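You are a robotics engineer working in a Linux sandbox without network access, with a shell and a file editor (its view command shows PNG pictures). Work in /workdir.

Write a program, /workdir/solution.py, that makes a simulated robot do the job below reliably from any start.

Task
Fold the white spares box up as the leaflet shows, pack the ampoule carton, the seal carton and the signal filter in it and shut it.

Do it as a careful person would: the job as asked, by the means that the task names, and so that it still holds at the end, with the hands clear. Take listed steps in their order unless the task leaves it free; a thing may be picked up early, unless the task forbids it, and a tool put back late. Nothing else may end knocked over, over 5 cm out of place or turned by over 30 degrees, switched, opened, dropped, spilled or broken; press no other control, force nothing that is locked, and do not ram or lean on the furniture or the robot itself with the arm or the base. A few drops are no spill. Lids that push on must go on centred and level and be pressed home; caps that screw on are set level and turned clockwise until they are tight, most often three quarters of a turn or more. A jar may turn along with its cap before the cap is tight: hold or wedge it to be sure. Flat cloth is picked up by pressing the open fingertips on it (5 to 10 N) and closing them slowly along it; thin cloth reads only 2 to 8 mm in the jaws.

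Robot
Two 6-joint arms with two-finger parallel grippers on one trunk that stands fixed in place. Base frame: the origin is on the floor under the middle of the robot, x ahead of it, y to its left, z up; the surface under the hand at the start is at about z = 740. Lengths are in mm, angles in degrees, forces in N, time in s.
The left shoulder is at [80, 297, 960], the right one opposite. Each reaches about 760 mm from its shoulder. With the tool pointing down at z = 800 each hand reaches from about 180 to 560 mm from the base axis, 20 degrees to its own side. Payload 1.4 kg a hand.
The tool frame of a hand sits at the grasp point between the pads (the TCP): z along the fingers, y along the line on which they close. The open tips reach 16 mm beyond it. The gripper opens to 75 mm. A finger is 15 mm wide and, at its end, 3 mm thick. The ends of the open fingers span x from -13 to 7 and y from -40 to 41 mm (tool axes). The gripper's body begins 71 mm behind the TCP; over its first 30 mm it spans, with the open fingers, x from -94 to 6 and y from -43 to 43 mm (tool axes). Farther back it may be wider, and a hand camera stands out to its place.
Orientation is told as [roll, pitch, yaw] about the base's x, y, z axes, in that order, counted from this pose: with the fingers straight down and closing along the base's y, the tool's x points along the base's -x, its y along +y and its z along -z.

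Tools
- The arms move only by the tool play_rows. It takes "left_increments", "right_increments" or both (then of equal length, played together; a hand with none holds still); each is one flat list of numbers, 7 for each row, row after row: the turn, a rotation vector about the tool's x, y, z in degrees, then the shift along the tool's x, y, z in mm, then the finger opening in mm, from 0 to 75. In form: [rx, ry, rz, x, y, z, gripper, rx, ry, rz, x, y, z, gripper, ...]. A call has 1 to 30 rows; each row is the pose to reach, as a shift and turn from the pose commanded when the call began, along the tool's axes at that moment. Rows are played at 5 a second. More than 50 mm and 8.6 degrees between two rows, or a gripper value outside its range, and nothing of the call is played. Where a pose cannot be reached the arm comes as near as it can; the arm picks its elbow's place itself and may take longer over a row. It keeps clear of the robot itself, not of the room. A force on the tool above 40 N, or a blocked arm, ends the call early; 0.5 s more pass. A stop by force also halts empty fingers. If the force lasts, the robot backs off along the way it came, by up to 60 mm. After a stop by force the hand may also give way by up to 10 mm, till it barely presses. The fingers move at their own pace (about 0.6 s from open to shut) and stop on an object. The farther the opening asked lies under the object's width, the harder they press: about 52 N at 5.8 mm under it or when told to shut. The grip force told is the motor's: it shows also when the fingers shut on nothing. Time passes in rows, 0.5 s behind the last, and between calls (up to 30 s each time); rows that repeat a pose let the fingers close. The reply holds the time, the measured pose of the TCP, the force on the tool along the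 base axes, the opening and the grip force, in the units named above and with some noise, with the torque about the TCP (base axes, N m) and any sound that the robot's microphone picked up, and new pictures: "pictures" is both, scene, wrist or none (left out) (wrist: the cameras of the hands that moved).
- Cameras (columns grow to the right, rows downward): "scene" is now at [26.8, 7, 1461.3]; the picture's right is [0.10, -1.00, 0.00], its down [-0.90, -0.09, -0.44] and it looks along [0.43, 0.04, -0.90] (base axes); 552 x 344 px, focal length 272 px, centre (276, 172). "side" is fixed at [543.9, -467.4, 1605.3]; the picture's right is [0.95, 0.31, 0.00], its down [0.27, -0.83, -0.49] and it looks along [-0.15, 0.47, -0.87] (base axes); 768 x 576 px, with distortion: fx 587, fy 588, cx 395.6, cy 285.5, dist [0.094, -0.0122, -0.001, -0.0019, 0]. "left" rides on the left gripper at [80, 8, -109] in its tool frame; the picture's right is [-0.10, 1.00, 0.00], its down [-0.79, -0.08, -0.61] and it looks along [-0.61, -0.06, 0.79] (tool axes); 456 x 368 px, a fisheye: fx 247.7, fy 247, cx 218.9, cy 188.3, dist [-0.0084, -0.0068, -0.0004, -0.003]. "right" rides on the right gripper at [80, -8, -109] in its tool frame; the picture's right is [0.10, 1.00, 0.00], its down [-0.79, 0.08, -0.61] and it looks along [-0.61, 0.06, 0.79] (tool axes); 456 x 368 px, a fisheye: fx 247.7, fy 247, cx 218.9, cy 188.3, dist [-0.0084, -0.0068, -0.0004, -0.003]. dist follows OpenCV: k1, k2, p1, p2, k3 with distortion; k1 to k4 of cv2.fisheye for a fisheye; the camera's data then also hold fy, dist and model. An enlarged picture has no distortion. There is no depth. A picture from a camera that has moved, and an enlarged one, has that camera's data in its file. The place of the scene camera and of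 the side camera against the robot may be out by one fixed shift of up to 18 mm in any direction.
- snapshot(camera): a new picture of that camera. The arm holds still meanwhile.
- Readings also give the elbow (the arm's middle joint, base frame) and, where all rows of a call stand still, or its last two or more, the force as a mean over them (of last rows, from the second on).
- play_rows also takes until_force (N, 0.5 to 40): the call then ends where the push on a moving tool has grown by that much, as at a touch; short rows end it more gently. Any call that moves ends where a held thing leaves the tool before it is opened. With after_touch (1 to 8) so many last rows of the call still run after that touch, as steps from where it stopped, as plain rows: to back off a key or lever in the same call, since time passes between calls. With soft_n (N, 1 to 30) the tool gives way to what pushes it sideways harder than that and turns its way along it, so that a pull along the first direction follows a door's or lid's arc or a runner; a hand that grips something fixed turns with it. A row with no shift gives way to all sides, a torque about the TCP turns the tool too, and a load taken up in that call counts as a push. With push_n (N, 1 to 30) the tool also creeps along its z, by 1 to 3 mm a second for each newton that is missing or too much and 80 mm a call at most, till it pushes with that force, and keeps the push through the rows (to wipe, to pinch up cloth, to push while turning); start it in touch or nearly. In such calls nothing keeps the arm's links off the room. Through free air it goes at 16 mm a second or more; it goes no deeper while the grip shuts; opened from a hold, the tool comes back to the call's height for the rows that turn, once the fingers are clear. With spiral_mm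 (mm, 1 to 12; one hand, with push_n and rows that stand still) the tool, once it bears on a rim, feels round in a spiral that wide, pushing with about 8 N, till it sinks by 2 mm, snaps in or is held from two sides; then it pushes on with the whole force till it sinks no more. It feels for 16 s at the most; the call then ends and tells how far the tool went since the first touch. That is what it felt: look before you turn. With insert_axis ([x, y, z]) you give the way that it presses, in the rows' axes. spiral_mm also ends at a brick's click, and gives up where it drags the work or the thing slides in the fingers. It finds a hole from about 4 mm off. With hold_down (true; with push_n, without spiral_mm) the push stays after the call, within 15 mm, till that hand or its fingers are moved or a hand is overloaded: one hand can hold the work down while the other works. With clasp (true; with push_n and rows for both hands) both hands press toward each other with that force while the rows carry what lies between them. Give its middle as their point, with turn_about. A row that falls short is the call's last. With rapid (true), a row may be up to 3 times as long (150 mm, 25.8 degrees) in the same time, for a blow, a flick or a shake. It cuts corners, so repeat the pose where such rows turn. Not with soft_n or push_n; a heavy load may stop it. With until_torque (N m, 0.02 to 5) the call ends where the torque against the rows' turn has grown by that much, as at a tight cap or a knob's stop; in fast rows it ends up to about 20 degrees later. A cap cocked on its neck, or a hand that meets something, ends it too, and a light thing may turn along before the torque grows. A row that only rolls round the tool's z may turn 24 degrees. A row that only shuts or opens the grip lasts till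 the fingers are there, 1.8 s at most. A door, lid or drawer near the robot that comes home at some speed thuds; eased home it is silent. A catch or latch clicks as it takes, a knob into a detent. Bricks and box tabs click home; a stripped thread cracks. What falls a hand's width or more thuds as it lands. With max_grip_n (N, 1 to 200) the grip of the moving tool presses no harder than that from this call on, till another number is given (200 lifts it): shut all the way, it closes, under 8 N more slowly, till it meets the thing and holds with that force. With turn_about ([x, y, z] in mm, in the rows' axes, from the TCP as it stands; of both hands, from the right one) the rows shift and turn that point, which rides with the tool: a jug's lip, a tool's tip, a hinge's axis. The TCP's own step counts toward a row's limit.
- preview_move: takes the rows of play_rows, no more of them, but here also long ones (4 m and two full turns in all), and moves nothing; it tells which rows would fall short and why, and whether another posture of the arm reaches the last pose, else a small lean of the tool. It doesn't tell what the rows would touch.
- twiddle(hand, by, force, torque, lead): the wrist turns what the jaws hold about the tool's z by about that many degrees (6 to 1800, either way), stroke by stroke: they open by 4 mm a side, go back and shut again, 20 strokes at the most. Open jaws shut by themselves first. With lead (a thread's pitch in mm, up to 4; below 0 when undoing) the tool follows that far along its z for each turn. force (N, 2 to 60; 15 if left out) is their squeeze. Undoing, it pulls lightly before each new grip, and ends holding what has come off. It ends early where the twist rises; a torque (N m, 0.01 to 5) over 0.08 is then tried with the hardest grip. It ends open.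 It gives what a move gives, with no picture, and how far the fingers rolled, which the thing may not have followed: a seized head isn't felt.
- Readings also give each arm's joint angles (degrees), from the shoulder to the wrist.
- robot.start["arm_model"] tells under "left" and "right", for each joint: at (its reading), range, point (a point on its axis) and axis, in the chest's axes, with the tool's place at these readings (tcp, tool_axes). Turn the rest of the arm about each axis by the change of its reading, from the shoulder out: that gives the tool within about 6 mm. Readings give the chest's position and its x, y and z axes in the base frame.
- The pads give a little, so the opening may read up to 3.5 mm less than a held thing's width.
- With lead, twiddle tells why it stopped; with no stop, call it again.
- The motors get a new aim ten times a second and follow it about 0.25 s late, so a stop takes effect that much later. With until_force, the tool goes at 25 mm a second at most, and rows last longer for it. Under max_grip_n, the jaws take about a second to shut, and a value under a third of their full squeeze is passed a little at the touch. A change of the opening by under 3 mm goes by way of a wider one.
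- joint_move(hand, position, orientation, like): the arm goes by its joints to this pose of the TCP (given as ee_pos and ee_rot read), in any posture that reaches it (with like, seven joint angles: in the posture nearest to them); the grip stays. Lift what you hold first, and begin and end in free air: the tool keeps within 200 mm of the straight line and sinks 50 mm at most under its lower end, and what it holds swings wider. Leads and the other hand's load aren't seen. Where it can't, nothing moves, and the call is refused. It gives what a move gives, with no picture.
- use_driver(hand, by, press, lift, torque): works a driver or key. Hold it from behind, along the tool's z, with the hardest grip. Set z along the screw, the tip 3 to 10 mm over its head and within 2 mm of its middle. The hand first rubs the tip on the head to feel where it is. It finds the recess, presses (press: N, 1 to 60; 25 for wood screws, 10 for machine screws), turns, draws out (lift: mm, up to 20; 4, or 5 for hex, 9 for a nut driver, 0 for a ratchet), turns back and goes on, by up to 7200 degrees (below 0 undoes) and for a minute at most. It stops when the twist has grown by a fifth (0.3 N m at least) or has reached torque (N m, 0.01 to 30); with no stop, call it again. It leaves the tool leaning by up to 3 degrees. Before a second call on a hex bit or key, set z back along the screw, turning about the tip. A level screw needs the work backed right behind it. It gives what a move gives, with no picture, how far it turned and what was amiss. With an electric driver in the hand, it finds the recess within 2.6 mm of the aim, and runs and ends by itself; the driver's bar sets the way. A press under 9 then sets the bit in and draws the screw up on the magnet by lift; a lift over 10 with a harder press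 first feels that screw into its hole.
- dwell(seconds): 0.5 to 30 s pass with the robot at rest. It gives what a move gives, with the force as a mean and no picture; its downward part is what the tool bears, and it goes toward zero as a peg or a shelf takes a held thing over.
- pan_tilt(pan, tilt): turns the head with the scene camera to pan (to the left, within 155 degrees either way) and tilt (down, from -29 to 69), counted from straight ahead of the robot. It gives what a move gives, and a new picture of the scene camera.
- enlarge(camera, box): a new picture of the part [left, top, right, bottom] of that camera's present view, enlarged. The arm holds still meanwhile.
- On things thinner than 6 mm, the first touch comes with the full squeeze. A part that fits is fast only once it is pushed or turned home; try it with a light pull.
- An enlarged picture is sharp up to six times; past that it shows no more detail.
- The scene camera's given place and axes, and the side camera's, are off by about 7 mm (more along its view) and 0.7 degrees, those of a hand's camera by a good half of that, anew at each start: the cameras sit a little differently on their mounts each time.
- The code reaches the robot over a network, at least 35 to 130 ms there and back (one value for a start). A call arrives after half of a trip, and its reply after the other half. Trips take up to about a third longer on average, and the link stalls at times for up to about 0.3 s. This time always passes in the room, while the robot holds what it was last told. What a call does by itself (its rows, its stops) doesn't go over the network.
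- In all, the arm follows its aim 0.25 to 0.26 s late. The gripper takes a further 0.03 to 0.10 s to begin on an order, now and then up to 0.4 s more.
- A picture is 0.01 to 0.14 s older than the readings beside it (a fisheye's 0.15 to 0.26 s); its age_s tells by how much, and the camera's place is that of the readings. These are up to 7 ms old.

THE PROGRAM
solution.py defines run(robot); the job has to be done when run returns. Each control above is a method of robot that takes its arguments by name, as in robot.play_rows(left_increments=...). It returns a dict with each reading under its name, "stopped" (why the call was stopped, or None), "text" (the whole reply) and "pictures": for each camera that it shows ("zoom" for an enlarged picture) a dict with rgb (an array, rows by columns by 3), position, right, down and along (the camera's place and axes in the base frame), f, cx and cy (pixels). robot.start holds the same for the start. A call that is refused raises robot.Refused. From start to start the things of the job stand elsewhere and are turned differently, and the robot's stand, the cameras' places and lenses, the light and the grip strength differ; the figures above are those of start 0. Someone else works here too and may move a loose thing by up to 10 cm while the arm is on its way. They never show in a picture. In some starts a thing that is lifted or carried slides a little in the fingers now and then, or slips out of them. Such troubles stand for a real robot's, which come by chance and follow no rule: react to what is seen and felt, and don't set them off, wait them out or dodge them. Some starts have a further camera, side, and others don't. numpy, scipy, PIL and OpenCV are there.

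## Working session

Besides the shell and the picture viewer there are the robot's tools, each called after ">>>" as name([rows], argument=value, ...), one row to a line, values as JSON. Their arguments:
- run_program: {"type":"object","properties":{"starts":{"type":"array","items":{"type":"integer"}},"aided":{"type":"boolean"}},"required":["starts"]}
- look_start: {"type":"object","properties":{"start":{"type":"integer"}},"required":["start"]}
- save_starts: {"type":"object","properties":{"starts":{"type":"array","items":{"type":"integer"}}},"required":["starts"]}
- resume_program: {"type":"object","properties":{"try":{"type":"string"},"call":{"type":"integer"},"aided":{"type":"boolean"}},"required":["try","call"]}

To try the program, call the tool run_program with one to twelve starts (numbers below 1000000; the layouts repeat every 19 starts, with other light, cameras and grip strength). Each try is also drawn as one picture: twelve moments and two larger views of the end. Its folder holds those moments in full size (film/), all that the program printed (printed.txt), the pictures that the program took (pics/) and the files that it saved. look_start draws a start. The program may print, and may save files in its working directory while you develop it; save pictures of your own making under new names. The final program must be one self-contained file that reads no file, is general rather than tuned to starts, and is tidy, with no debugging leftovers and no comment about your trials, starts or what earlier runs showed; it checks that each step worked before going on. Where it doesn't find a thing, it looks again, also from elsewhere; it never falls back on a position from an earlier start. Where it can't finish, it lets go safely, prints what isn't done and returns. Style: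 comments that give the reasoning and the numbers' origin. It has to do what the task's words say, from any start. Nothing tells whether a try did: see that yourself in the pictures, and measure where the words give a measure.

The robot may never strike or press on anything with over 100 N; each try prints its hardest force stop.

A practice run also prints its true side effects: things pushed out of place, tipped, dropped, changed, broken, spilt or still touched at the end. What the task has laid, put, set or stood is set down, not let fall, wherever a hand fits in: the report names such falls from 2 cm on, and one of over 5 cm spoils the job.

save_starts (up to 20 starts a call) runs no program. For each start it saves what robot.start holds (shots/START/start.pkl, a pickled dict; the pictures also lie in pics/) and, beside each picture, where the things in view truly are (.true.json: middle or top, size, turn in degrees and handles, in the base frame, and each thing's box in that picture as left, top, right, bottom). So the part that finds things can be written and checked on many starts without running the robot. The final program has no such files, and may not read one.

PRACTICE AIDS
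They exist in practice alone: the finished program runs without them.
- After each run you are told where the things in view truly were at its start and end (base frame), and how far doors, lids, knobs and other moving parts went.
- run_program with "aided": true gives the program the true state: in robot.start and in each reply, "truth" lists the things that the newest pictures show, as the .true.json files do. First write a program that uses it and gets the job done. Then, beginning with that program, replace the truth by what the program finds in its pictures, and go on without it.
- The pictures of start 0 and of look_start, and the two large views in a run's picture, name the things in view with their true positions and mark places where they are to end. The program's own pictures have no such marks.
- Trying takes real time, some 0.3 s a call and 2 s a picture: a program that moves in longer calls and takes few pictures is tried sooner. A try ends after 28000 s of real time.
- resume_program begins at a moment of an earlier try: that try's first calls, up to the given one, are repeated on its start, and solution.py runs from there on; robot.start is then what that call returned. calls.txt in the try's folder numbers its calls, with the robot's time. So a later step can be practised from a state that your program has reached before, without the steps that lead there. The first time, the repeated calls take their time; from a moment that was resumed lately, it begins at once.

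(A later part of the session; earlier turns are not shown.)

View /workdir/pics/a.png

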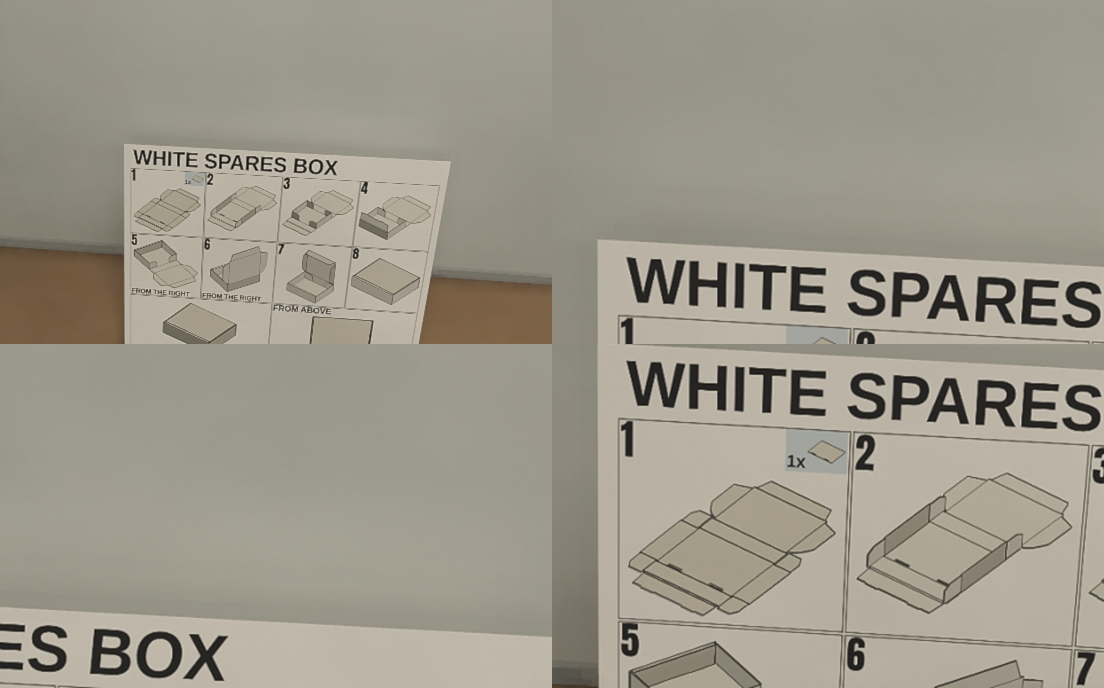

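```bash
cd /workdir; cat > solution.py <<'EOF'
import numpy as np
def run(robot):
    for n in range(1):
        rows=[]
        for i in range(1,7):
            rows+= [0,0,0, 10*i, -40*i, 0, 75]
        rl=[]
        for i in range(1,7):
            rl+= [0,0,0, 10*i, 30*i, 0, 75]
        r=robot.play_rows(right_increments=rows,left_increments=rl)
    r = robot.pan_tilt(pan=5.5, tilt=50)
    for box in ([232,106,304,151],[292,110,364,155],[232,136,304,181],[292,140,364,185],[232,160,340,225]):
        r = robot.enlarge(camera='scene', box=box)
    r = robot.enlarge(camera='side', box=[290,130,540,420])
    r = robot.pan_tilt(pan=5.5, tilt=66)
    r = robot.enlarge(camera='scene', box=[160,80,380,230])
    r = robot.enlarge(camera='scene', box=[170,105,280,175])
    r = robot.enlarge(camera='scene', box=[170,145,280,215])
    r = robot.enlarge(camera='scene', box=[260,105,370,175])
    r = robot.enlarge(camera='scene', box=[260,145,370,215])
EOF
```

```text
(no output)
```

>>> run_program(starts=[0], aided=true)

```text
start 0: the program ran to its end; ended at 5 s after 14 calls; force stops 0; side effects: none; picture: runs/004_start0/film.png
truly, at the start (base frame, mm): white spares box middle [404.0, 127.0, 741.0], turned -171.0 degrees; ampoule carton middle [305.0, -240.0, 750.0], turned 169.0 degrees; white spares box inside top [404.0, 125.0, 743.0], turned -171.0 degrees; seal carton middle [448.0, -326.0, 750.0], turned 103.0 degrees; signal filter middle [331.0, 407.0, 750.0], turned -118.0 degrees; white spares box right lid wing middle [320.0, -97.0, 741.0], turned to 0.0 degrees (shut 90.0, open 0.0); white spares box wall top middle [384.0, 259.0, 741.0], turned to -0.0 degrees (shut 90.0, open 0.0); white spares box front wall middle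 [388.0, 231.0, 741.0], turned to -0.0 degrees (shut 90.0, open 0.0); white spares box inner wall middle [380.0, 285.0, 741.0], turned to 0.0 degrees (shut 90.0, open 0.0); white spares box right front ear middle [264.0, 214.0, 741.0], turned to -0.0 degrees (shut 90.0, open 0.0); white spares box lid middle [434.0, -77.0, 741.0], turned to 0.0 degrees (shut 90.0, open 0.0); white spares box right back ear middle [295.0, 4.0, 741.0], turned to 0.0 degrees (shut 90.0, open 0.0); white spares box lid flap middle [448.0, -172.0, 741.0], turned to 0.0 degrees (shut 90.0, open 0.0); white spares box left front ear middle [512.0, 252.0, 741.0], turned to -0.0 degrees (shut 90.0, open 0.0); white spares box back wall middle [419.0, 22.0, 741.0], turned to -0.0 degrees (shut 90.0, open 0.0); white spares box right side middle [279.0, 108.0, 741.0], turned to 0.0 degrees (shut 90.0, open 0.0)
truly, at the end (base frame, mm): white spares box middle [404.0, 127.0, 741.0], turned -171.0 degrees; ampoule carton middle [305.0, -240.0, 750.0], turned 169.0 degrees; white spares box inside top [404.0, 125.0, 743.0], turned -171.0 degrees; seal carton middle [448.0, -326.0, 750.0], turned 103.0 degrees; signal filter middle [331.0, 407.0, 750.0], turned -118.0 degrees; white spares box inner wall middle [380.0, 285.0, 741.0], turned to 0.0 degrees (shut 90.0, open 0.0); white spares box wall top middle [384.0, 259.0, 741.0], turned to -0.0 degrees (shut 90.0, open 0.0); white spares box front wall middle [388.0, 231.0, 741.0], turned to -0.0 degrees (shut 90.0, open 0.0); white spares box right front ear middle [264.0, 214.0, 741.0], turned to -0.0 degrees (shut 90.0, open 0.0); white spares box right lid wing middle [320.0, -97.0, 741.0], turned to 0.0 degrees (shut 90.0, open 0.0);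 white spares box lid flap middle [448.0, -172.0, 741.0], turned to 0.0 degrees (shut 90.0, open 0.0); white spares box left front ear middle [512.0, 252.0, 741.0], turned to -0.0 degrees (shut 90.0, open 0.0); white spares box lid middle [434.0, -77.0, 741.0], turned to 0.0 degrees (shut 90.0, open 0.0); white spares box right side middle [279.0, 108.0, 741.0], turned to 0.0 degrees (shut 90.0, open 0.0); white spares box right back ear middle [295.0, 4.0, 741.0], turned to 0.0 degrees (shut 90.0, open 0.0); white spares box left side middle [528.0, 145.0, 741.0], turned to 0.0 degrees (shut 90.0, open 0.0)
truly, parts that move: white spares box right lid wing turns from 90 (shut) to 0 (open) degrees: 0 at the start, 0 to 0 on the way, 0 at the end; white spares box wall top turns from 90 (shut) to 0 (open) degrees: -0 at the start, -0 to -0 on the way, -0 at the end; white spares box front wall turns from 90 (shut) to 0 (open) degrees: -0 at the start, -0 to -0 on the way, -0 at the end; white spares box inner wall turns from 90 (shut) to 0 (open) degrees: 0 at the start, 0 to 0 on the way, 0 at the end; white spares box right front ear turns from 90 (shut) to 0 (open) degrees: -0 at the start, -0 to -0 on the way, -0 at the end; white spares box lid turns from 90 (shut) to 0 (open) degrees: 0 at the start, 0 to 0 on the way, 0 at the end; white spares box right back ear turns from 90 (shut) to 0 (open) degrees: 0 at the start, 0 to 0 on the way, 0 at the end; white spares box lid flap turns from 90 (shut) to 0 (open) degrees: 0 at the start, 0 to 0 on the way, 0 at the end
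```

```bash
cd /workdir; python3 -c "
import cv2,numpy as np
d='runs/004_start0/pics/'
ims=[cv2.resize(cv2.imread(d+'%03d_zoom.png'%i),None,fx=1.4,fy=1.4,interpolation=cv2.INTER_CUBIC) for i in (3,4,5,6)]
cv2.imwrite('pics/a.png',np.vstack([np.hstack(ims[:2]),np.hstack(ims[2:])]))
"
```

```text
(no output)
```

View /workdir/pics/a.png

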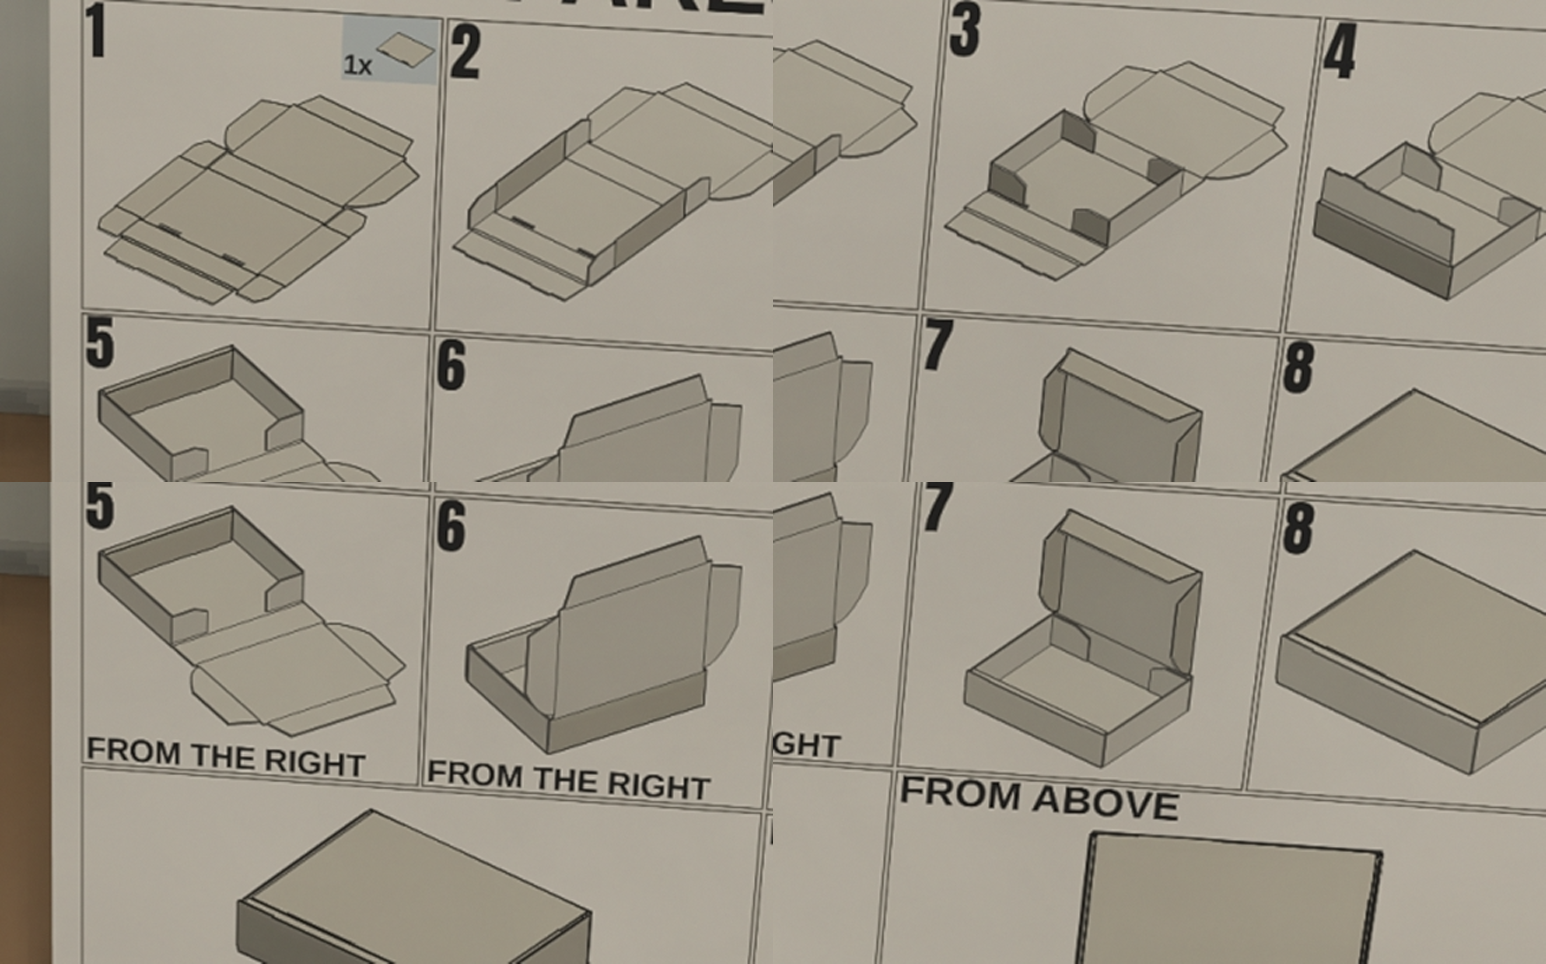

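```bash
cd /workdir; cat > geo.py <<'EOF'
import json,glob,pickle
import numpy as np, collections
acc=collections.defaultdict(list)
for s in range(19):
    T={}
    for f in glob.glob(f'shots/{s}/pics/*.true.json'):
        for t in json.load(open(f))['things']:
            T[t['name']]=t
    b=T['white spares box']; c=np.array(b['centre']); 
    # refine yaw
    P='white spares box '
    far=[T[P+n]['centre'] for n in ('lid flap','lid') if P+n in T]
    d=np.array(far[0])-c
    a=np.arctan2(d[1],d[0])-np.pi/2
    R=np.array([[np.cos(a),-np.sin(a),0],[np.sin(a),np.cos(a),0],[0,0,1]])
    for n,t in T.items():
        if n.startswith(P):
            for k in ('centre','pivot','top'):
                if k in t: acc[n[len(P):],k].append(R.T@(np.array(t[k])-c))
            if 'handles' in t: acc[n[len(P):],'handle'].append(R.T@(np.array(t['handles'][0])-c))
            if 'axis' in t: acc[n[len(P):],'axis'].append(R.T@np.array(t['axis']))
for k in sorted(acc): print(k,len(acc[k]),np.round(np.mean(acc[k],0),1))
EOF
python3 geo.py
cat > rect.py <<'EOF'
import cv2,json,numpy as np
d='runs/004_start0/pics/'
def rect(i,c,a,S=3):
    im=cv2.imread(d+'%03d_zoom.png'%i); C=json.load(open(d+'%03d_zoom.json'%i))
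    v,u=np.meshgrid(np.arange(-200*S,340*S)/S,np.arange(-170*S,170*S)/S)
    ca,sa=np.cos(a),np.sin(a)
    P=np.stack([c[0]+ca*u-sa*v,c[1]+sa*u+ca*v,u*0+743],-1)-C['position']
    z=P@C['along']
    return cv2.remap(im,(C['cx']+C['f']*(P@C['right'])/z-.5).astype('f4'),(C['cy']+C['f']*(P@C['down'])/z-.5).astype('f4'),cv2.INTER_CUBIC)
out=None
for i in (8,10,11,12,13,14):
    try: r=rect(i,(404,127),np.radians(-171.4))
    except Exception as e: print(i,e); continue
    if i==8: continue
    if out is None: out=r
    else:
        m=cv2.erode((r.sum(2)>0).astype('u1'),np.ones((9,9)))>0
        out[m]=r[m]
cv2.imwrite('pics/a.png',out)
EOF
python3 rect.py
```

```text
('back wall', 'axis') 18 [1. 0. 0.]
('back wall', 'centre') 18 [  0.  105.8   0. ]
('back wall', 'pivot') 18 [ 0.1 81.7  0. ]
('front wall', 'axis') 17 [-1. -0.  0.]
('front wall', 'centre') 17 [   0.2 -105.6    0. ]
('front wall', 'pivot') 17 [  0.  -81.5   0. ]
('inner wall', 'axis') 16 [-1. -0.  0.]
('inner wall', 'centre') 16 [   0.2 -159.8    0. ]
('inner wall', 'handle') 16 [   0.  -175.6    0. ]
('inner wall', 'pivot') 16 [   0.  -136.4    0. ]
('inside', 'top') 19 [0.1 1.8 2. ]
('left back ear', 'axis') 16 [1. 0. 0.]
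('left back ear', 'centre') 16 [-125.3  105.2    0. ]
('left back ear', 'handle') 16 [-115.6  125.8    0. ]
('left back ear', 'pivot') 16 [-126.2   78.3    0. ]
('left front ear', 'axis') 16 [-1. -0.  0.]
('left front ear', 'centre') 16 [-125.4 -107.5    0. ]
('left front ear', 'handle') 16 [-115.7 -130.     0. ]
('left front ear', 'pivot') 16 [-126.2  -78.     0. ]
('left lid wing', 'axis') 17 [-0.  1.  0.]
('left lid wing', 'centre') 17 [-115.3  209.3    0. ]
('left lid wing', 'handle') 17 [-129.   220.5    0. ]
('left lid wing', 'pivot') 17 [-97.  206.5   0. ]
('left side', 'axis') 16 [-0.  1.  0.]
('left side', 'centre') 16 [-125.6    0.2    0. ]
('left side', 'pivot') 16 [-1.015e+02  1.000e-01  0.000e+00]
('lid', 'axis') 19 [1. 0. 0.]
('lid', 'centre') 19 [1.000e-01 2.064e+02 0.000e+00]
('lid', 'pivot') 19 [1.000e-01 1.296e+02 0.000e+00]
('lid flap', 'axis') 14 [1. 0. 0.]
('lid flap', 'centre') 14 [  0.  302.5   0. ]
('lid flap', 'handle') 14 [1.000e-01 3.148e+02 0.000e+00]
('lid flap', 'pivot') 14 [1.000e-01 2.827e+02 0.000e+00]
('right back ear', 'axis') 11 [1. 0. 0.]
('right back ear', 'centre') 11 [125.6 105.4   0. ]
('right back ear', 'handle') 11 [121.3 125.9   0. ]
('right back ear', 'pivot') 11 [126.4  78.3   0. ]
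('right front ear', 'axis') 11 [-1. -0.  0.]
('right front ear', 'centre') 11 [ 125.5 -107.4    0. ]
('right front ear', 'handle') 11 [ 121.1 -130.1    0. ]
('right front ear', 'pivot') 11 [126.4 -78.    0. ]
('right lid wing', 'axis') 10 [ 0. -1.  0.]
('right lid wing', 'centre') 10 [115.7 209.6   0. ]
('right lid wing', 'handle') 10 [129.2 220.5   0. ]
('right lid wing', 'pivot') 10 [ 97.2 206.5   0. ]
('right side', 'axis') 11 [ 0. -1.  0.]
('right side', 'centre') 11 [125.8   0.2   0. ]
('right side', 'pivot') 11 [101.5   0.2   0. ]
('wall top', 'axis') 16 [-1. -0.  0.]
('wall top', 'centre') 16 [   0.2 -133.1    0. ]
('wall top', 'pivot') 16 [   0.2 -129.5    0. ]
```

View /workdir/pics/a.png

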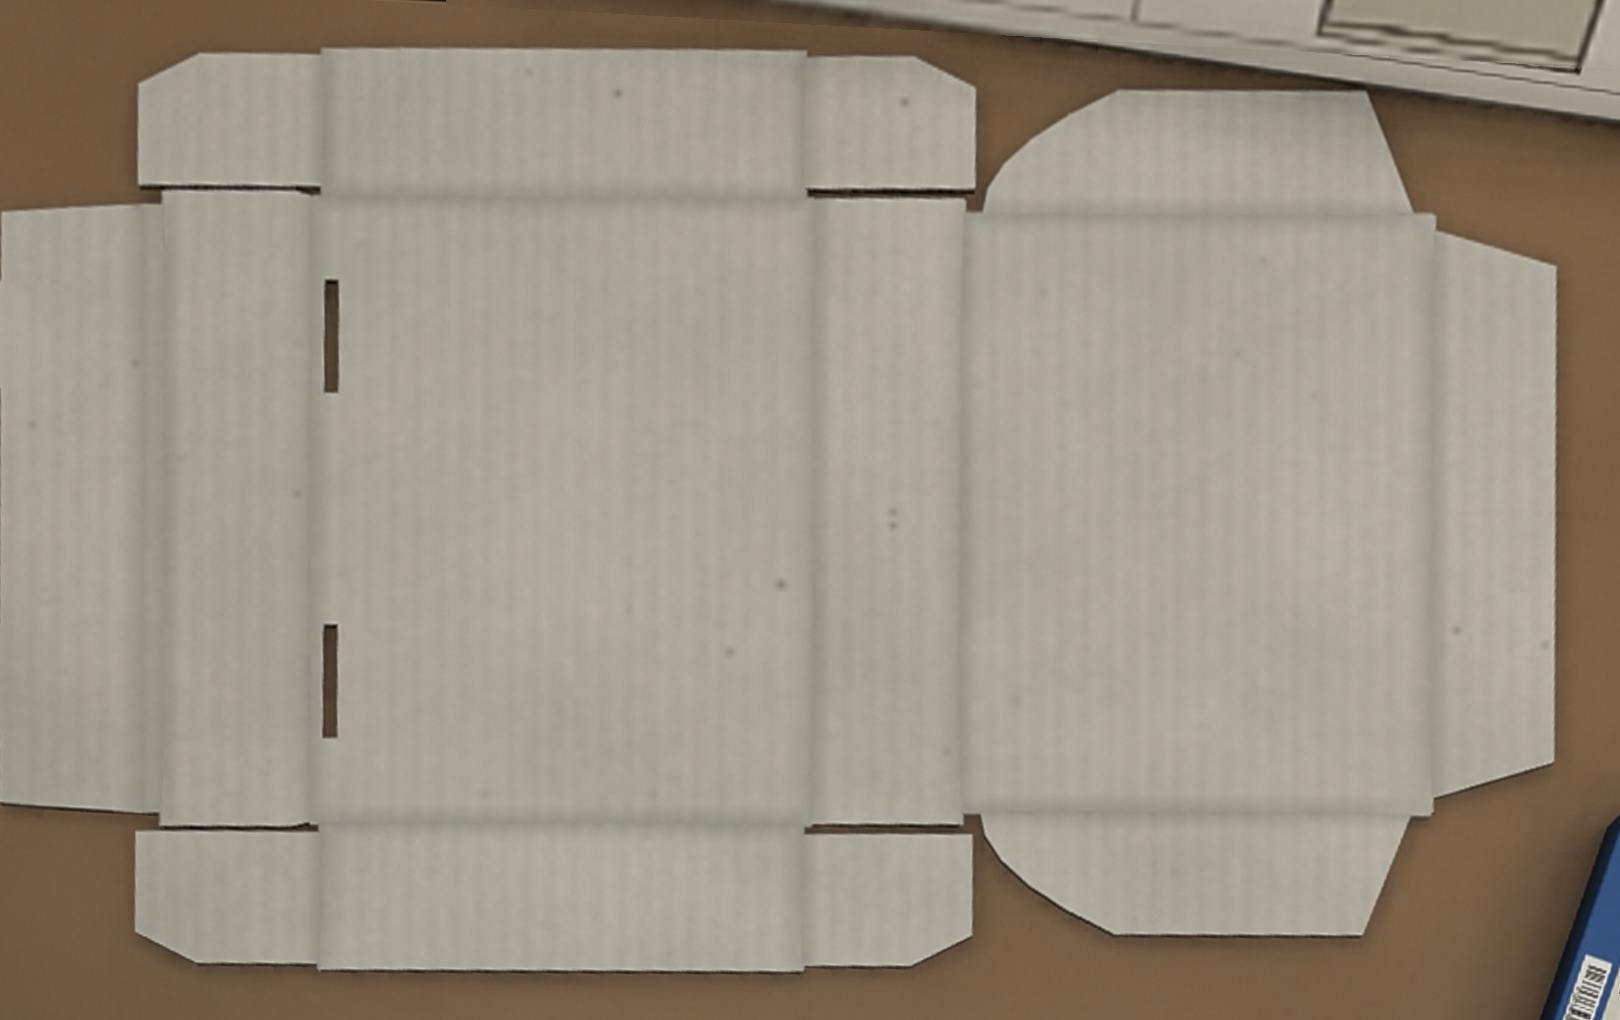

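```bash
cd /workdir
mkdir -p src; cat > src/kin.py <<'EOF'
import numpy as np
from scipy.spatial.transform import Rotation as Rot

DOWN = np.diag([-1.0, 1.0, -1.0])
def rv(v):
    return Rot.from_rotvec(np.asarray(v, float), degrees=True).as_matrix()
def to_rv(R):
    return Rot.from_matrix(R).as_rotvec(degrees=True)
def from_rpy(a):
    return Rot.from_euler('xyz', a, degrees=True).as_matrix() @ DOWN
def to_rpy(R):
    return Rot.from_matrix(R @ DOWN).as_euler('xyz', degrees=True)
def unit(v):
    v = np.asarray(v, float); return v / np.linalg.norm(v)
J6 = [0, 1, 3, 4, 5, 6]
class Kin:
    def __init__(s, m, chest):
        s.q0 = np.array(m['at'])[J6]; s.lim = np.array(m['range'])[J6]
        s.pt = np.array(m['point'])[J6] + chest
        s.ax = np.array([unit(m['axis'][j]) for j in J6])
        s.p0 = np.array(m['tcp']) + chest
        u, _, vt = np.linalg.svd(np.array(m['tool_axes']).T); s.R0 = u @ vt
        s.K = [np.cross(np.eye(3), a) for a in s.ax]
    def chain(s, q):
        R = np.eye(3); t = np.zeros(3); pts = []; axs = []
        for K, a, p, d in zip(s.K, s.ax, s.pt, np.radians(q - s.q0)):
            pts.append(R @ p + t); axs.append(R @ a)
            Q = np.eye(3) + np.sin(d) * K + (1 - np.cos(d)) * K @ K
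            t = t + R @ (p - Q @ p); R = R @ Q
        return R @ s.p0 + t, R @ s.R0, np.array(pts), np.array(axs)
    def fk(s, q):
        return s.chain(np.asarray(q, float))[:2]
    def jac(s, q):
        p, R, pts, axs = s.chain(np.asarray(q, float))
        return np.vstack([np.cross(axs, p - pts).T, axs.T])
    def ik(s, p, R, q=None, n=40):
        q = np.array(s.q0 if q is None else q, float)
        for _ in range(n):
            p1, R1, pts, axs = s.chain(q)
            e = np.r_[p - p1, 200 * np.radians(to_rv(R @ R1.T))]
            if np.linalg.norm(e) < 0.05: break
            J = np.vstack([np.cross(axs, p1 - pts).T, 200 * axs.T])
            d = np.degrees(np.linalg.solve(J.T @ J + 25 * np.eye(6), J.T @ e))
            q = np.clip(q + d * min(1, 25 / np.abs(d).max()), s.lim[:, 0], s.lim[:, 1])
        return q, np.linalg.norm(e)
EOF
cat > exp.py <<'EOF'
import time
def run(robot):
    r=robot.start
    def show(tag,r,h='right'):
        print(tag,r['clock'],r['stopped'],r[h+'_ee_pos'],r[h+'_ee_rot'],r[h+'_contact_force'],r[h+'_ft_torque'],r[h+'_finger_gap'],r[h+'_joint angles'])
    p=robot.preview_move(right_increments=[0,0,0,0,0,0,75]); print(p)
    p=robot.preview_move(right_increments=[0,0,0,0,0,0,75, 0,0,0,-500,0,0,75]); print(p)
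    t=time.time()
    r=robot.joint_move(hand='right',position=[330,-330,850],orientation=[0,0,0]); print(r['text']); print(time.time()-t)
    r=robot.joint_move(hand='left',position=[330,330,850],orientation=[0,0,0]); show('jm',r,'left')
    r=robot.joint_move(hand='right',position=[400,-100,830],orientation=[0,0,0]); show('jm',r)
    for k in range(3):
        r=robot.play_rows(right_increments=[0,0,0,0,0,0,0]*3); show('still',r)
    for d in ([10,0,0],[-10,0,0],[-10,0,0],[10,0,0],[0,10,0],[0,-10,0],[0,-10,0],[0,10,0],[0,0,10],[0,0,-10],[0,0,-10],[0,0,10]):
        r=robot.play_rows(right_increments=[0,0,0,*d,0]*3); show(str(d),r)
    rows=[]
    for i in range(1,21): rows+=[0,0,0,0,0,5*i,0]
    r=robot.play_rows(right_increments=rows,until_force=6); print(r['text'])
    r=robot.play_rows(right_increments=[0,0,0,0,0,0,0]*3); show('still',r)
    for k in range(6):
        r=robot.play_rows(right_increments=[0,0,0,0,0,3,0]*3); show('down3',r)
    for k in range(8):
        r=robot.play_rows(right_increments=[0,0,0,0,0,-3,0]*3); show('up3',r)
    r=robot.play_rows(right_increments=[0,0,0,0,0,-30,0]*3,pictures='both'); show('up30',r)
    r=robot.play_rows(right_increments=[0,0,0,0,0,0,75]*3); 
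    r=robot.joint_move(hand='right',position=[400,-100,900],orientation=[0,0,80]); show('jm',r)
    r=robot.enlarge(camera='scene',box=[230,40,430,170])
    r=robot.joint_move(hand='right',position=[330,0,1000],orientation=[-80,0,0]); show('jm',r)
    r=robot.snapshot(camera='scene')
    r=robot.snapshot(camera='side')
    print(time.time()-t)
EOF
cat src/kin.py exp.py > solution.py
```

```text
(no output)
```

>>> run_program(starts=[16], aided=true)

```text
start 16: the program crashed; ended at 48 s after 41 calls; force stops 0; side effects: none; picture: runs/005_start16/film.png
truly, at the start (base frame, mm): white spares box middle [379.0, -60.0, 741.0], turned -2.0 degrees; ampoule carton middle [331.0, -437.0, 750.0], turned -107.0 degrees; white spares box inside top [379.0, -58.0, 743.0], turned -2.0 degrees; seal carton middle [614.0, -366.0, 750.0], turned -179.0 degrees; signal filter middle [469.0, 313.0, 750.0], turned 12.0 degrees; white spares box inner wall middle [374.0, -219.0, 741.0], turned to -0.0 degrees (shut 90.0, open 0.0); white spares box wall top middle [374.0, -193.0, 741.0], turned to -0.0 degrees (shut 90.0, open 0.0); white spares box lid flap middle [389.0, 243.0, 741.0], turned to 0.0 degrees (shut 90.0, open 0.0); white spares box left front ear middle [250.0, -163.0, 741.0], turned to -0.0 degrees (shut 90.0, open 0.0); white spares box front wall middle [375.0, -165.0, 741.0], turned to -0.0 degrees (shut 90.0, open 0.0); white spares box left side middle [253.0, -55.0, 741.0], turned to 0.0 degrees (shut 90.0, open 0.0); white spares box right front ear middle [501.0, -171.0, 741.0], turned to -0.0 degrees (shut 90.0, open 0.0); white spares box lid middle [386.0, 147.0, 741.0], turned to 0.0 degrees (shut 90.0, open 0.0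); white spares box left lid wing middle [271.0, 154.0, 741.0], turned to 0.0 degrees (shut 90.0, open 0.0); white spares box right side middle [505.0, -64.0, 741.0], turned to 0.0 degrees (shut 90.0, open 0.0); white spares box right lid wing middle [502.0, 146.0, 741.0], turned to 0.0 degrees (shut 90.0, open 0.0)
truly, at the end (base frame, mm): white spares box middle [379.0, -60.0, 741.0], turned -2.0 degrees; ampoule carton middle [331.0, -437.0, 750.0], turned -107.0 degrees; white spares box inside top [379.0, -58.0, 743.0], turned -2.0 degrees; seal carton middle [614.0, -366.0, 750.0], turned -179.0 degrees; signal filter middle [469.0, 313.0, 750.0], turned 12.0 degrees; white spares box lid flap middle [389.0, 243.0, 741.0], turned to 0.0 degrees (shut 90.0, open 0.0); white spares box front wall middle [375.0, -165.0, 742.0], turned to 0.0 degrees (shut 90.0, open 0.0); white spares box wall top middle [374.0, -193.0, 742.0], turned to -0.0 degrees (shut 90.0, open 0.0); white spares box right side middle [505.0, -64.0, 742.0], turned to 0.0 degrees (shut 90.0, open 0.0); white spares box right front ear middle [501.0, -171.0, 742.0], turned to 0.0 degrees (shut 90.0, open 0.0); white spares box back wall middle [383.0, 46.0, 742.0], turned to 0.0 degrees (shut 90.0, open 0.0); white spares box inner wall middle [374.0, -219.0, 742.0], turned to -0.0 degrees (shut 90.0, open 0.0); white spares box left side middle [253.0, -55.0, 742.0], turned to 0.0 degrees (shut 90.0, open 0.0); white spares box left lid wing middle [271.0, 154.0, 742.0], turned to -0.0 degrees (shut 90.0, open 0.0); white spares box lid middle [386.0, 147.0, 742.0], turned to -0.0 degrees (shut 90.0, open 0.0); white spares box left front ear middle [250.0, -163.0, 742.0], turned to 0.0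 degrees (shut 90.0, open 0.0)
truly, parts that move: white spares box inner wall turns from 90 (shut) to 0 (open) degrees: -0 at the start, -0 to -0 on the way, -0 at the end; white spares box wall top turns from 90 (shut) to 0 (open) degrees: -0 at the start, -0 to -0 on the way, -0 at the end; white spares box lid flap turns from 90 (shut) to 0 (open) degrees: 0 at the start, 0 to 0 on the way, 0 at the end; white spares box left front ear turns from 90 (shut) to 0 (open) degrees: -0 at the start, -0 to -0 on the way, 0 at the end; white spares box front wall turns from 90 (shut) to 0 (open) degrees: -0 at the start, -0 to -0 on the way, 0 at the end; white spares box left side turns from 90 (shut) to 0 (open) degrees: 0 at the start, 0 to 0 on the way, 0 at the end; white spares box right front ear turns from 90 (shut) to 0 (open) degrees: -0 at the start, -0 to -0 on the way, 0 at the end; white spares box lid turns from 90 (shut) to 0 (open) degrees: 0 at the start, 0 to 0 on the way, -0 at the end
.1] [-1.2, -0.9, 4.8] [-0.04, 0.0, -0.01] 0.0 [27.5, 49.0, 0.0, 86.9, 44.1, 89.7, 27.6]
down3 32.0 None [399.8, -99.1, 758.7] [0.3, 0.1, -0.1] [-2.0, -1.2, 5.1] [0.01, -0.04, -0.01] 0.0 [27.5, 49.0, 0.0, 86.9, 44.1, 89.7, 27.6]
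down3 33.2 None [399.6, -99.0, 758.7] [0.3, 0.1, -0.1] [0.6, -1.3, 6.5] [-0.02, 0.04, -0.04] 0.0 [27.5, 49.0, 0.0, 86.9, 44.0, 89.7, 27.6]
down3 34.4 None [399.8, -99.2, 758.6] [0.3, 0.1, -0.1] [-1.4, -0.5, 8.6] [0.0, -0.07, 0.0] 0.0 [27.5, 49.0, 0.0, 86.9, 44.1, 89.7, 27.6]
up3 35.6 None [399.8, -99.1, 758.7] [0.3, 0.1, -0.1] [-2.2, -2.2, 6.6] [-0.01, -0.05, 0.03] 0.0 [27.5, 49.0, 0.0, 86.9, 44.1, 89.7, 27.6]
up3 36.8 None [399.8, -99.0, 758.7] [0.3, 0.1, -0.1] [-1.4, -2.1, 4.8] [0.01, -0.05, -0.02] 0.0 [27.5, 49.0, 0.0, 86.9, 44.1, 89.7, 27.6]
up3 38.0 None [399.8, -99.0, 758.8] [0.3, 0.1, -0.1] [-0.8, -0.8, 4.0] [0.05, -0.04, 0.02] 0.0 [27.5, 49.0, 0.0, 86.9, 44.1, 89.7, 27.6]
up3 39.2 None [399.9, -99.1, 758.8] [0.3, 0.1, -0.1] [-1.4, -0.8, 2.9] [0.02, -0.04, 0.0] 0.0 [27.5, 49.0, 0.0, 86.9, 44.1, 89.7, 27.6]
up3 40.4 None [399.8, -99.0, 758.9] [0.3, 0.1, -0.1] [-1.2, -0.9, 1.2] [0.07, -0.04, 0.0] 0.0 [27.5, 49.0, 0.0, 86.8, 44.1, 89.7, 27.6]
up3 41.6 None [399.8, -99.0, 759.0] [0.3, 0.1, -0.1] [1.8, -0.5, 1.7] [0.01, 0.01, 0.02] 0.0 [27.5, 49.0, 0.0, 86.9, 44.1, 89.7, 27.6]
up3 42.8 None [399.8, -99.0, 759.1] [0.3, 0.1, -0.1] [-0.2, 0.8, -0.5] [0.08, -0.03, -0.01] 0.0 [27.5, 49.0, 0.0, 86.9, 44.1, 89.7, 27.6]
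up3 43.9 None [398.1, -99.3, 760.5] [0.2, 0.4, 0.0] [-4.1, -2.7, 0.0] [0.05, -0.04, 0.08] 0.0 [27.6, 48.8, 0.0, 86.8, 44.7, 89.7, 27.6]
up30 45.1 None [398.9, -99.9, 791.2] [0.2, 0.3, -0.1] [-0.2, -0.8, -0.6] [0.02, -0.02, 0.02] 0.0 [27.5, 45.4, 0.0, 85.4, 49.4, 89.7, 27.5]
jm 48.1 None [399.6, -101.1, 895.7] [0.3, 0.3, 80.0] [-4.1, -3.9, -1.1] [0.1, -0.02, 0.02] 75.1 [34.9, 36.2, 0.0, 76.1, 68.2, 90.0, -45.1]
Traceback (most recent call last):
  File "solution.py", line 73, in run
    r=robot.joint_move(hand='right',position=[330,0,1000],orientation=[-80,0,0]); show('jm',r)
Refused: it found no way there; nothing moved
```

```bash
cd /workdir; cat runs/005*/printed.txt | grep -v -e left_ -e chest -e head | cut -c1-900
```

```text
{'stopped': None, 'text': 'every row is in reach', 'every row is in reach': '', 'truth': [{'name': 'white spares box', 'centre': [379.0, -60.0, 741.0], 'size': [203.0, 163.0, 3.0], 'yaw': -2.0, 'tilt': 0, 'foot_top_z': [740.0, 743.0]}, {'name': 'ampoule carton', 'centre': [331.0, -437.0, 750.0], 'size': [92.0, 48.0, 20.0], 'yaw': -107.0, 'tilt': 0, 'foot_top_z': [740.0, 760.0]}, {'name': 'white spares box inside', 'top': [379.0, -58.0, 743.0], 'size': [176.0, 126.0], 'yaw': -2.0}, {'name': 'seal carton', 'centre': [614.0, -366.0, 750.0], 'size': [62.0, 42.0, 20.0], 'yaw': -179.0, 'tilt': 0, 'foot_top_z': [740.0, 760.0]}, {'name': 'signal filter', 'centre': [469.0, 313.0, 750.0], 'size': [94.0, 30.0, 20.0], 'yaw': 12.0, 'tilt': 0, 'foot_top_z': [740.0, 760.0]}, {'name': 'white spares box inner wall', 'centre': [374.0, -219.0, 741.0], 'handles': [[373.0, -235.0, 741.0]], 'moves': 'turns', 
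{'stopped': None, 'text': 'right hand would fall short: row 2 (row 2: joint 4 at its end (1 is at the shoulder); short by 461.0 mm and 0.0 degrees; no clear posture reaches the last pose from here)', 'right hand would fall short': 'row 2 (row 2: joint 4 at its end (1 is at the shoulder); short by 461.0 mm and 0.0 degrees; no clear posture reaches the last pose from here)', 'truth': [{'name': 'white spares box', 'centre': [379.0, -60.0, 741.0], 'size': [203.0, 163.0, 3.0], 'yaw': -2.0, 'tilt': 0, 'foot_top_z': [740.0, 743.0]}, {'name': 'ampoule carton', 'centre': [331.0, -437.0, 750.0], 'size': [92.0, 48.0, 20.0], 'yaw': -107.0, 'tilt': 0, 'foot_top_z': [740.0, 760.0]}, {'name': 'white spares box inside', 'top': [379.0, -58.0, 743.0], 'size': [176.0, 126.0], 'yaw': -2.0}, {'name': 'seal carton', 'centre': [614.0, -366.0, 750.0], 'size': [62.0, 42.0, 20.0], 'yaw': -179.0, 'tilt': 0, 'foot_
clock: 1.2
right_ee_pos: [332.8, -329.6, 852.2]
right_ee_rot: [-0.2, -0.6, -0.3]
right_contact_force: [1.7, -1.1, 2.1]
right_ft_torque: [0.0, 0.07, 0.0]
right_finger_gap: 75.1
right_grasp_force: 0.1
right_joint angles: [-5.3, 16.3, 0.0, 116.0, 47.1, 90.1, -5.0]
right_elbow: [153.0, -309.0, 1213.2]
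0.7715353965759277
jm 2.5 None [330.9, 330.3, 849.3] [-0.1, -0.2, -0.2] [1.4, 1.1, 1.4] [0.02, 0.09, -0.05] 75.0 [-5.5, 16.6, 0.0, 116.4, 46.8, 89.9, -5.7]
jm 3.6 None [397.3, -96.5, 831.2] [0.5, 0.0, 0.5] [-4.9, -1.8, -1.2] [0.08, -0.03, 0.03] 75.1 [28.0, 41.3, 0.0, 82.5, 55.9, 89.6, 27.5]
still 5.4 None [399.4, -98.1, 831.6] [0.6, -0.1, 0.1] [-0.2, -0.1, 0.2] [0.03, 0.02, 0.03] 0.0 [27.6, 41.5, 0.0, 82.2, 56.0, 89.5, 27.5]
still 6.6 None [399.4, -98.2, 831.6] [0.6, -0.1, 0.1] [-0.1, -0.5, -0.3] [0.06, 0.0, 0.01] 0.0 [27.6, 41.5, 0.0, 82.2, 56.0, 89.5, 27.5]
still 7.8 None [399.4, -98.2, 831.6] [0.6, -0.1, 0.1] [-0.1, -0.1, 0.7] [0.02, 0.03, 0.0] 0.0 [27.6, 41.5, 0.0, 82.2, 56.0, 89.5, 27.5]
[10, 0, 0] 9.0 None [388.9, -101.3, 827.4] [0.2, 0.7, -0.1] [2.1, 0.8, 0.2] [0.0, 0.04, 0.0] 0.0 [27.8, 40.3, 0.0, 85.4, 54.9, 89.5, 27.9]
[-10, 0, 0] 10.2 None [398.8, -98.4, 831.6] [0.6, -0.2, -0.2] [-1.7, -0.7, 0.6] [0.01, 0.02, -0.02] 0.0 [27.6, 41.2, 0.0, 82.7, 55.7, 89.5, 27.8]
[-10, 0, 0] 11.4 None [409.0, -98.1, 831.6] [0.6, -0.2, -0.3] [-2.1, -0.7, 0.3] [0.05, -0.01, 0.0] 0.0 [27.0, 43.2, 0.0, 79.2, 57.2, 89.5, 27.2]
[10, 0, 0] 12.6 None [399.0, -100.9, 826.9] [0.2, 0.6, -0.2] [1.4, 0.8, -1.4] [0.02, 0.05, 0.0] 0.0 [27.2, 42.2, 0.0, 82.1, 56.1, 89.5, 27.4]
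[0, 10, 0] 13.7 None [400.1, -89.9, 831.9] [0.5, -0.2, 0.0] [-1.9, -1.2, -0.1] [0.03, -0.03, 0.03] 0.0 [28.6, 42.4, 0.0, 80.5, 56.7, 89.6, 28.5]
[0, -10, 0] 14.9 None [398.4, -98.3, 827.8] [0.1, 0.5, -0.1] [1.0, 1.8, -0.7] [0.03, 0.05, 0.0] 0.0 [27.7, 42.3, 0.0, 81.8, 56.3, 89.7, 27.8]
[0, -10, 0] 16.1 None [398.2, -108.3, 827.9] [0.1, 0.6, -0.2] [0.1, 1.6, -0.7] [0.03, 0.08, -0.02] 0.0 [26.5, 41.3, 0.0, 83.5, 55.7, 89.7, 26.7]
[0, 10, 0] 17.3 None [399.3, -100.5, 831.4] [0.4, 0.0, 0.0] [-0.6, 0.3, -0.2] [0.02, 0.0, 0.01] 0.0 [27.4, 41.3, 0.0, 82.5, 56.0, 89.7, 27.4]
[0, 0, 10] 18.5 None [401.3, -99.5, 823.8] [0.5, -0.2, 0.0] [-0.5, -1.1, 1.4] [0.01, 0.02, -0.01] 0.0 [27.4, 42.3, 0.0, 82.7, 54.6, 89.7, 27.4]
[0, 0, -10] 19.7 None [398.4, -100.9, 826.5] [0.1, 0.6, -0.1] [3.7, 1.5, -0.9] [-0.02, 0.03, -0.03] 0.0 [27.3, 42.2, 0.0, 82.3, 56.0, 89.7, 27.4]
[0, 0, -10] 20.9 None [399.4, -99.9, 836.1] [0.1, 0.5, 0.0] [0.1, 0.3, -1.0] [0.03, -0.01, -0.03] 0.0 [27.4, 41.6, 0.0, 81.0, 57.8, 89.7, 27.4]
[0, 0, 10] 22.1 None [401.2, -98.9, 832.5] [0.5, -0.2, 0.0] [0.3, 0.3, 0.2] [-0.04, 0.01, 0.03] 0.0 [27.4, 41.6, 0.0, 81.7, 56.3, 89.7, 27.5]
clock: 26.1
right_ee_pos: [399.7, -99.0, 759.8]
right_ee_rot: [0.3, 0.2, 0.0]
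right_contact_force: [-0.7, 0.1, 0.4]
right_ft_torque: [0.03, -0.01, -0.02]
right_finger_gap: 0.0
right_grasp_force: 40.8
right_joint angles: [27.5, 49.0, 0.0, 86.7, 44.3, 89.7, 27.6]
right_elbow: [255.4, -200.7, 1135.9]
right joints allow a turn about the tool's z of: [90.0, -150.0]
stopped in row 17 (right hand): the force on the tool changed by as much as was asked; the commanded pose now lies on the row's line, as far along as the tool got
still 27.3 None [399.4, -99.3, 759.4] [0.3, 0.2, -0.1] [0.1, 0.9, 0.3] [0.01, 0.03, -0.02] 0.0 [27.5, 49.0, 0.0, 86.8, 44.2, 89.7, 27.6]
down3 28.5 None [399.7, -99.0, 759.0] [0.3, 0.1, -0.1] [1.1, 0.6, 1.4] [0.01, 0.03, 0.01] 0.0 [27.5, 49.0, 0.0, 86.9, 44.1, 89.7, 27.6]
down3 29.7 None [399.7, -99.0, 758.9] [0.3, 0.1, -0.1] [0.3, 0.0, 3.4] [-0.03, 0.0, 0.01] 0.0 [27.5, 49.0, 0.0, 86.9, 44.1, 89.7, 27.6]
down3 30.9 None [399.9, -99.2, 758.8] [0.3, 0.1, -0.1] [-1.2, -0.9, 4.8] [-0.04, 0.0, -0.01] 0.0 [27.5, 49.0, 0.0, 86.9, 44.1, 89.7, 27.6]
down3 32.0 None [399.8, -99.1, 758.7] [0.3, 0.1, -0.1] [-2.0, -1.2, 5.1] [0.01, -0.04, -0.01] 0.0 [27.5, 49.0, 0.0, 86.9, 44.1, 89.7, 27.6]
down3 33.2 None [399.6, -99.0, 758.7] [0.3, 0.1, -0.1] [0.6, -1.3, 6.5] [-0.02, 0.04, -0.04] 0.0 [27.5, 49.0, 0.0, 86.9, 44.0, 89.7, 27.6]
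down3 34.4 None [399.8, -99.2, 758.6] [0.3, 0.1, -0.1] [-1.4, -0.5, 8.6] [0.0, -0.07, 0.0] 0.0 [27.5, 49.0, 0.0, 86.9, 44.1, 89.7, 27.6]
up3 35.6 None [399.8, -99.1, 758.7] [0.3, 0.1, -0.1] [-2.2, -2.2, 6.6] [-0.01, -0.05, 0.03] 0.0 [27.5, 49.0, 0.0, 86.9, 44.1, 89.7, 27.6]
up3 36.8 None [399.8, -99.0, 758.7] [0.3, 0.1, -0.1] [-1.4, -2.1, 4.8] [0.01, -0.05, -0.02] 0.0 [27.5, 49.0, 0.0, 86.9, 44.1, 89.7, 27.6]
up3 38.0 None [399.8, -99.0, 758.8] [0.3, 0.1, -0.1] [-0.8, -0.8, 4.0] [0.05, -0.04, 0.02] 0.0 [27.5, 49.0, 0.0, 86.9, 44.1, 89.7, 27.6]
up3 39.2 None [399.9, -99.1, 758.8] [0.3, 0.1, -0.1] [-1.4, -0.8, 2.9] [0.02, -0.04, 0.0] 0.0 [27.5, 49.0, 0.0, 86.9, 44.1, 89.7, 27.6]
up3 40.4 None [399.8, -99.0, 758.9] [0.3, 0.1, -0.1] [-1.2, -0.9, 1.2] [0.07, -0.04, 0.0] 0.0 [27.5, 49.0, 0.0, 86.8, 44.1, 89.7, 27.6]
up3 41.6 None [399.8, -99.0, 759.0] [0.3, 0.1, -0.1] [1.8, -0.5, 1.7] [0.01, 0.01, 0.02] 0.0 [27.5, 49.0, 0.0, 86.9, 44.1, 89.7, 27.6]
up3 42.8 None [399.8, -99.0, 759.1] [0.3, 0.1, -0.1] [-0.2, 0.8, -0.5] [0.08, -0.03, -0.01] 0.0 [27.5, 49.0, 0.0, 86.9, 44.1, 89.7, 27.6]
up3 43.9 None [398.1, -99.3, 760.5] [0.2, 0.4, 0.0] [-4.1, -2.7, 0.0] [0.05, -0.04, 0.08] 0.0 [27.6, 48.8, 0.0, 86.8, 44.7, 89.7, 27.6]
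up30 45.1 None [398.9, -99.9, 791.2] [0.2, 0.3, -0.1] [-0.2, -0.8, -0.6] [0.02, -0.02, 0.02] 0.0 [27.5, 45.4, 0.0, 85.4, 49.4, 89.7, 27.5]
jm 48.1 None [399.6, -101.1, 895.7] [0.3, 0.3, 80.0] [-4.1, -3.9, -1.1] [0.1, -0.02, 0.02] 75.1 [34.9, 36.2, 0.0, 76.1, 68.2, 90.0, -45.1]
Traceback (most recent call last):
  File "solution.py", line 73, in run
    r=robot.joint_move(hand='right',position=[330,0,1000],orientation=[-80,0,0]); show('jm',r)
Refused: it found no way there; nothing moved
```

```bash
cd /workdir; ls runs/005*/pics runs/005*/film | tr '\n' ' '; python3 -c "
import cv2,numpy as np,glob
d='runs/005_start16/'
a=cv2.imread(sorted(glob.glob(d+'pics/*zoom.png'))[-1]); b=cv2.imread(sorted(glob.glob(d+'pics/*right.png'))[-1])
f=cv2.imread(sorted(glob.glob(d+'film/*.png'))[-1]); print(f.shape)
a=cv2.resize(a,None,fx=368/344,fy=368/344)
top=np.hstack([a,b]); f=cv2.resize(f,None,fx=top.shape[1]/f.shape[1],fy=top.shape[1]/f.shape[1])
cv2.imwrite('pics/a.png',np.vstack([top,f[:,:top.shape[1]]]))
"
```

```text
runs/005_start16/film: 00_0s.png 01_5s.png 02_11s.png 03_11s.png 04_17s.png 05_26s.png 06_32s.png 07_38s.png 08_44s.png 09_44s.png 10_45s.png 11_48s.png  runs/005_start16/pics: 000_left.json 000_left.png 000_right.json 000_right.png 000_scene.json 000_scene.png 000_side.json 000_side.png 044_right.json 044_right.png 044_scene.json 044_scene.png 047_zoom.json 047_zoom.png (400, 640, 3)
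```

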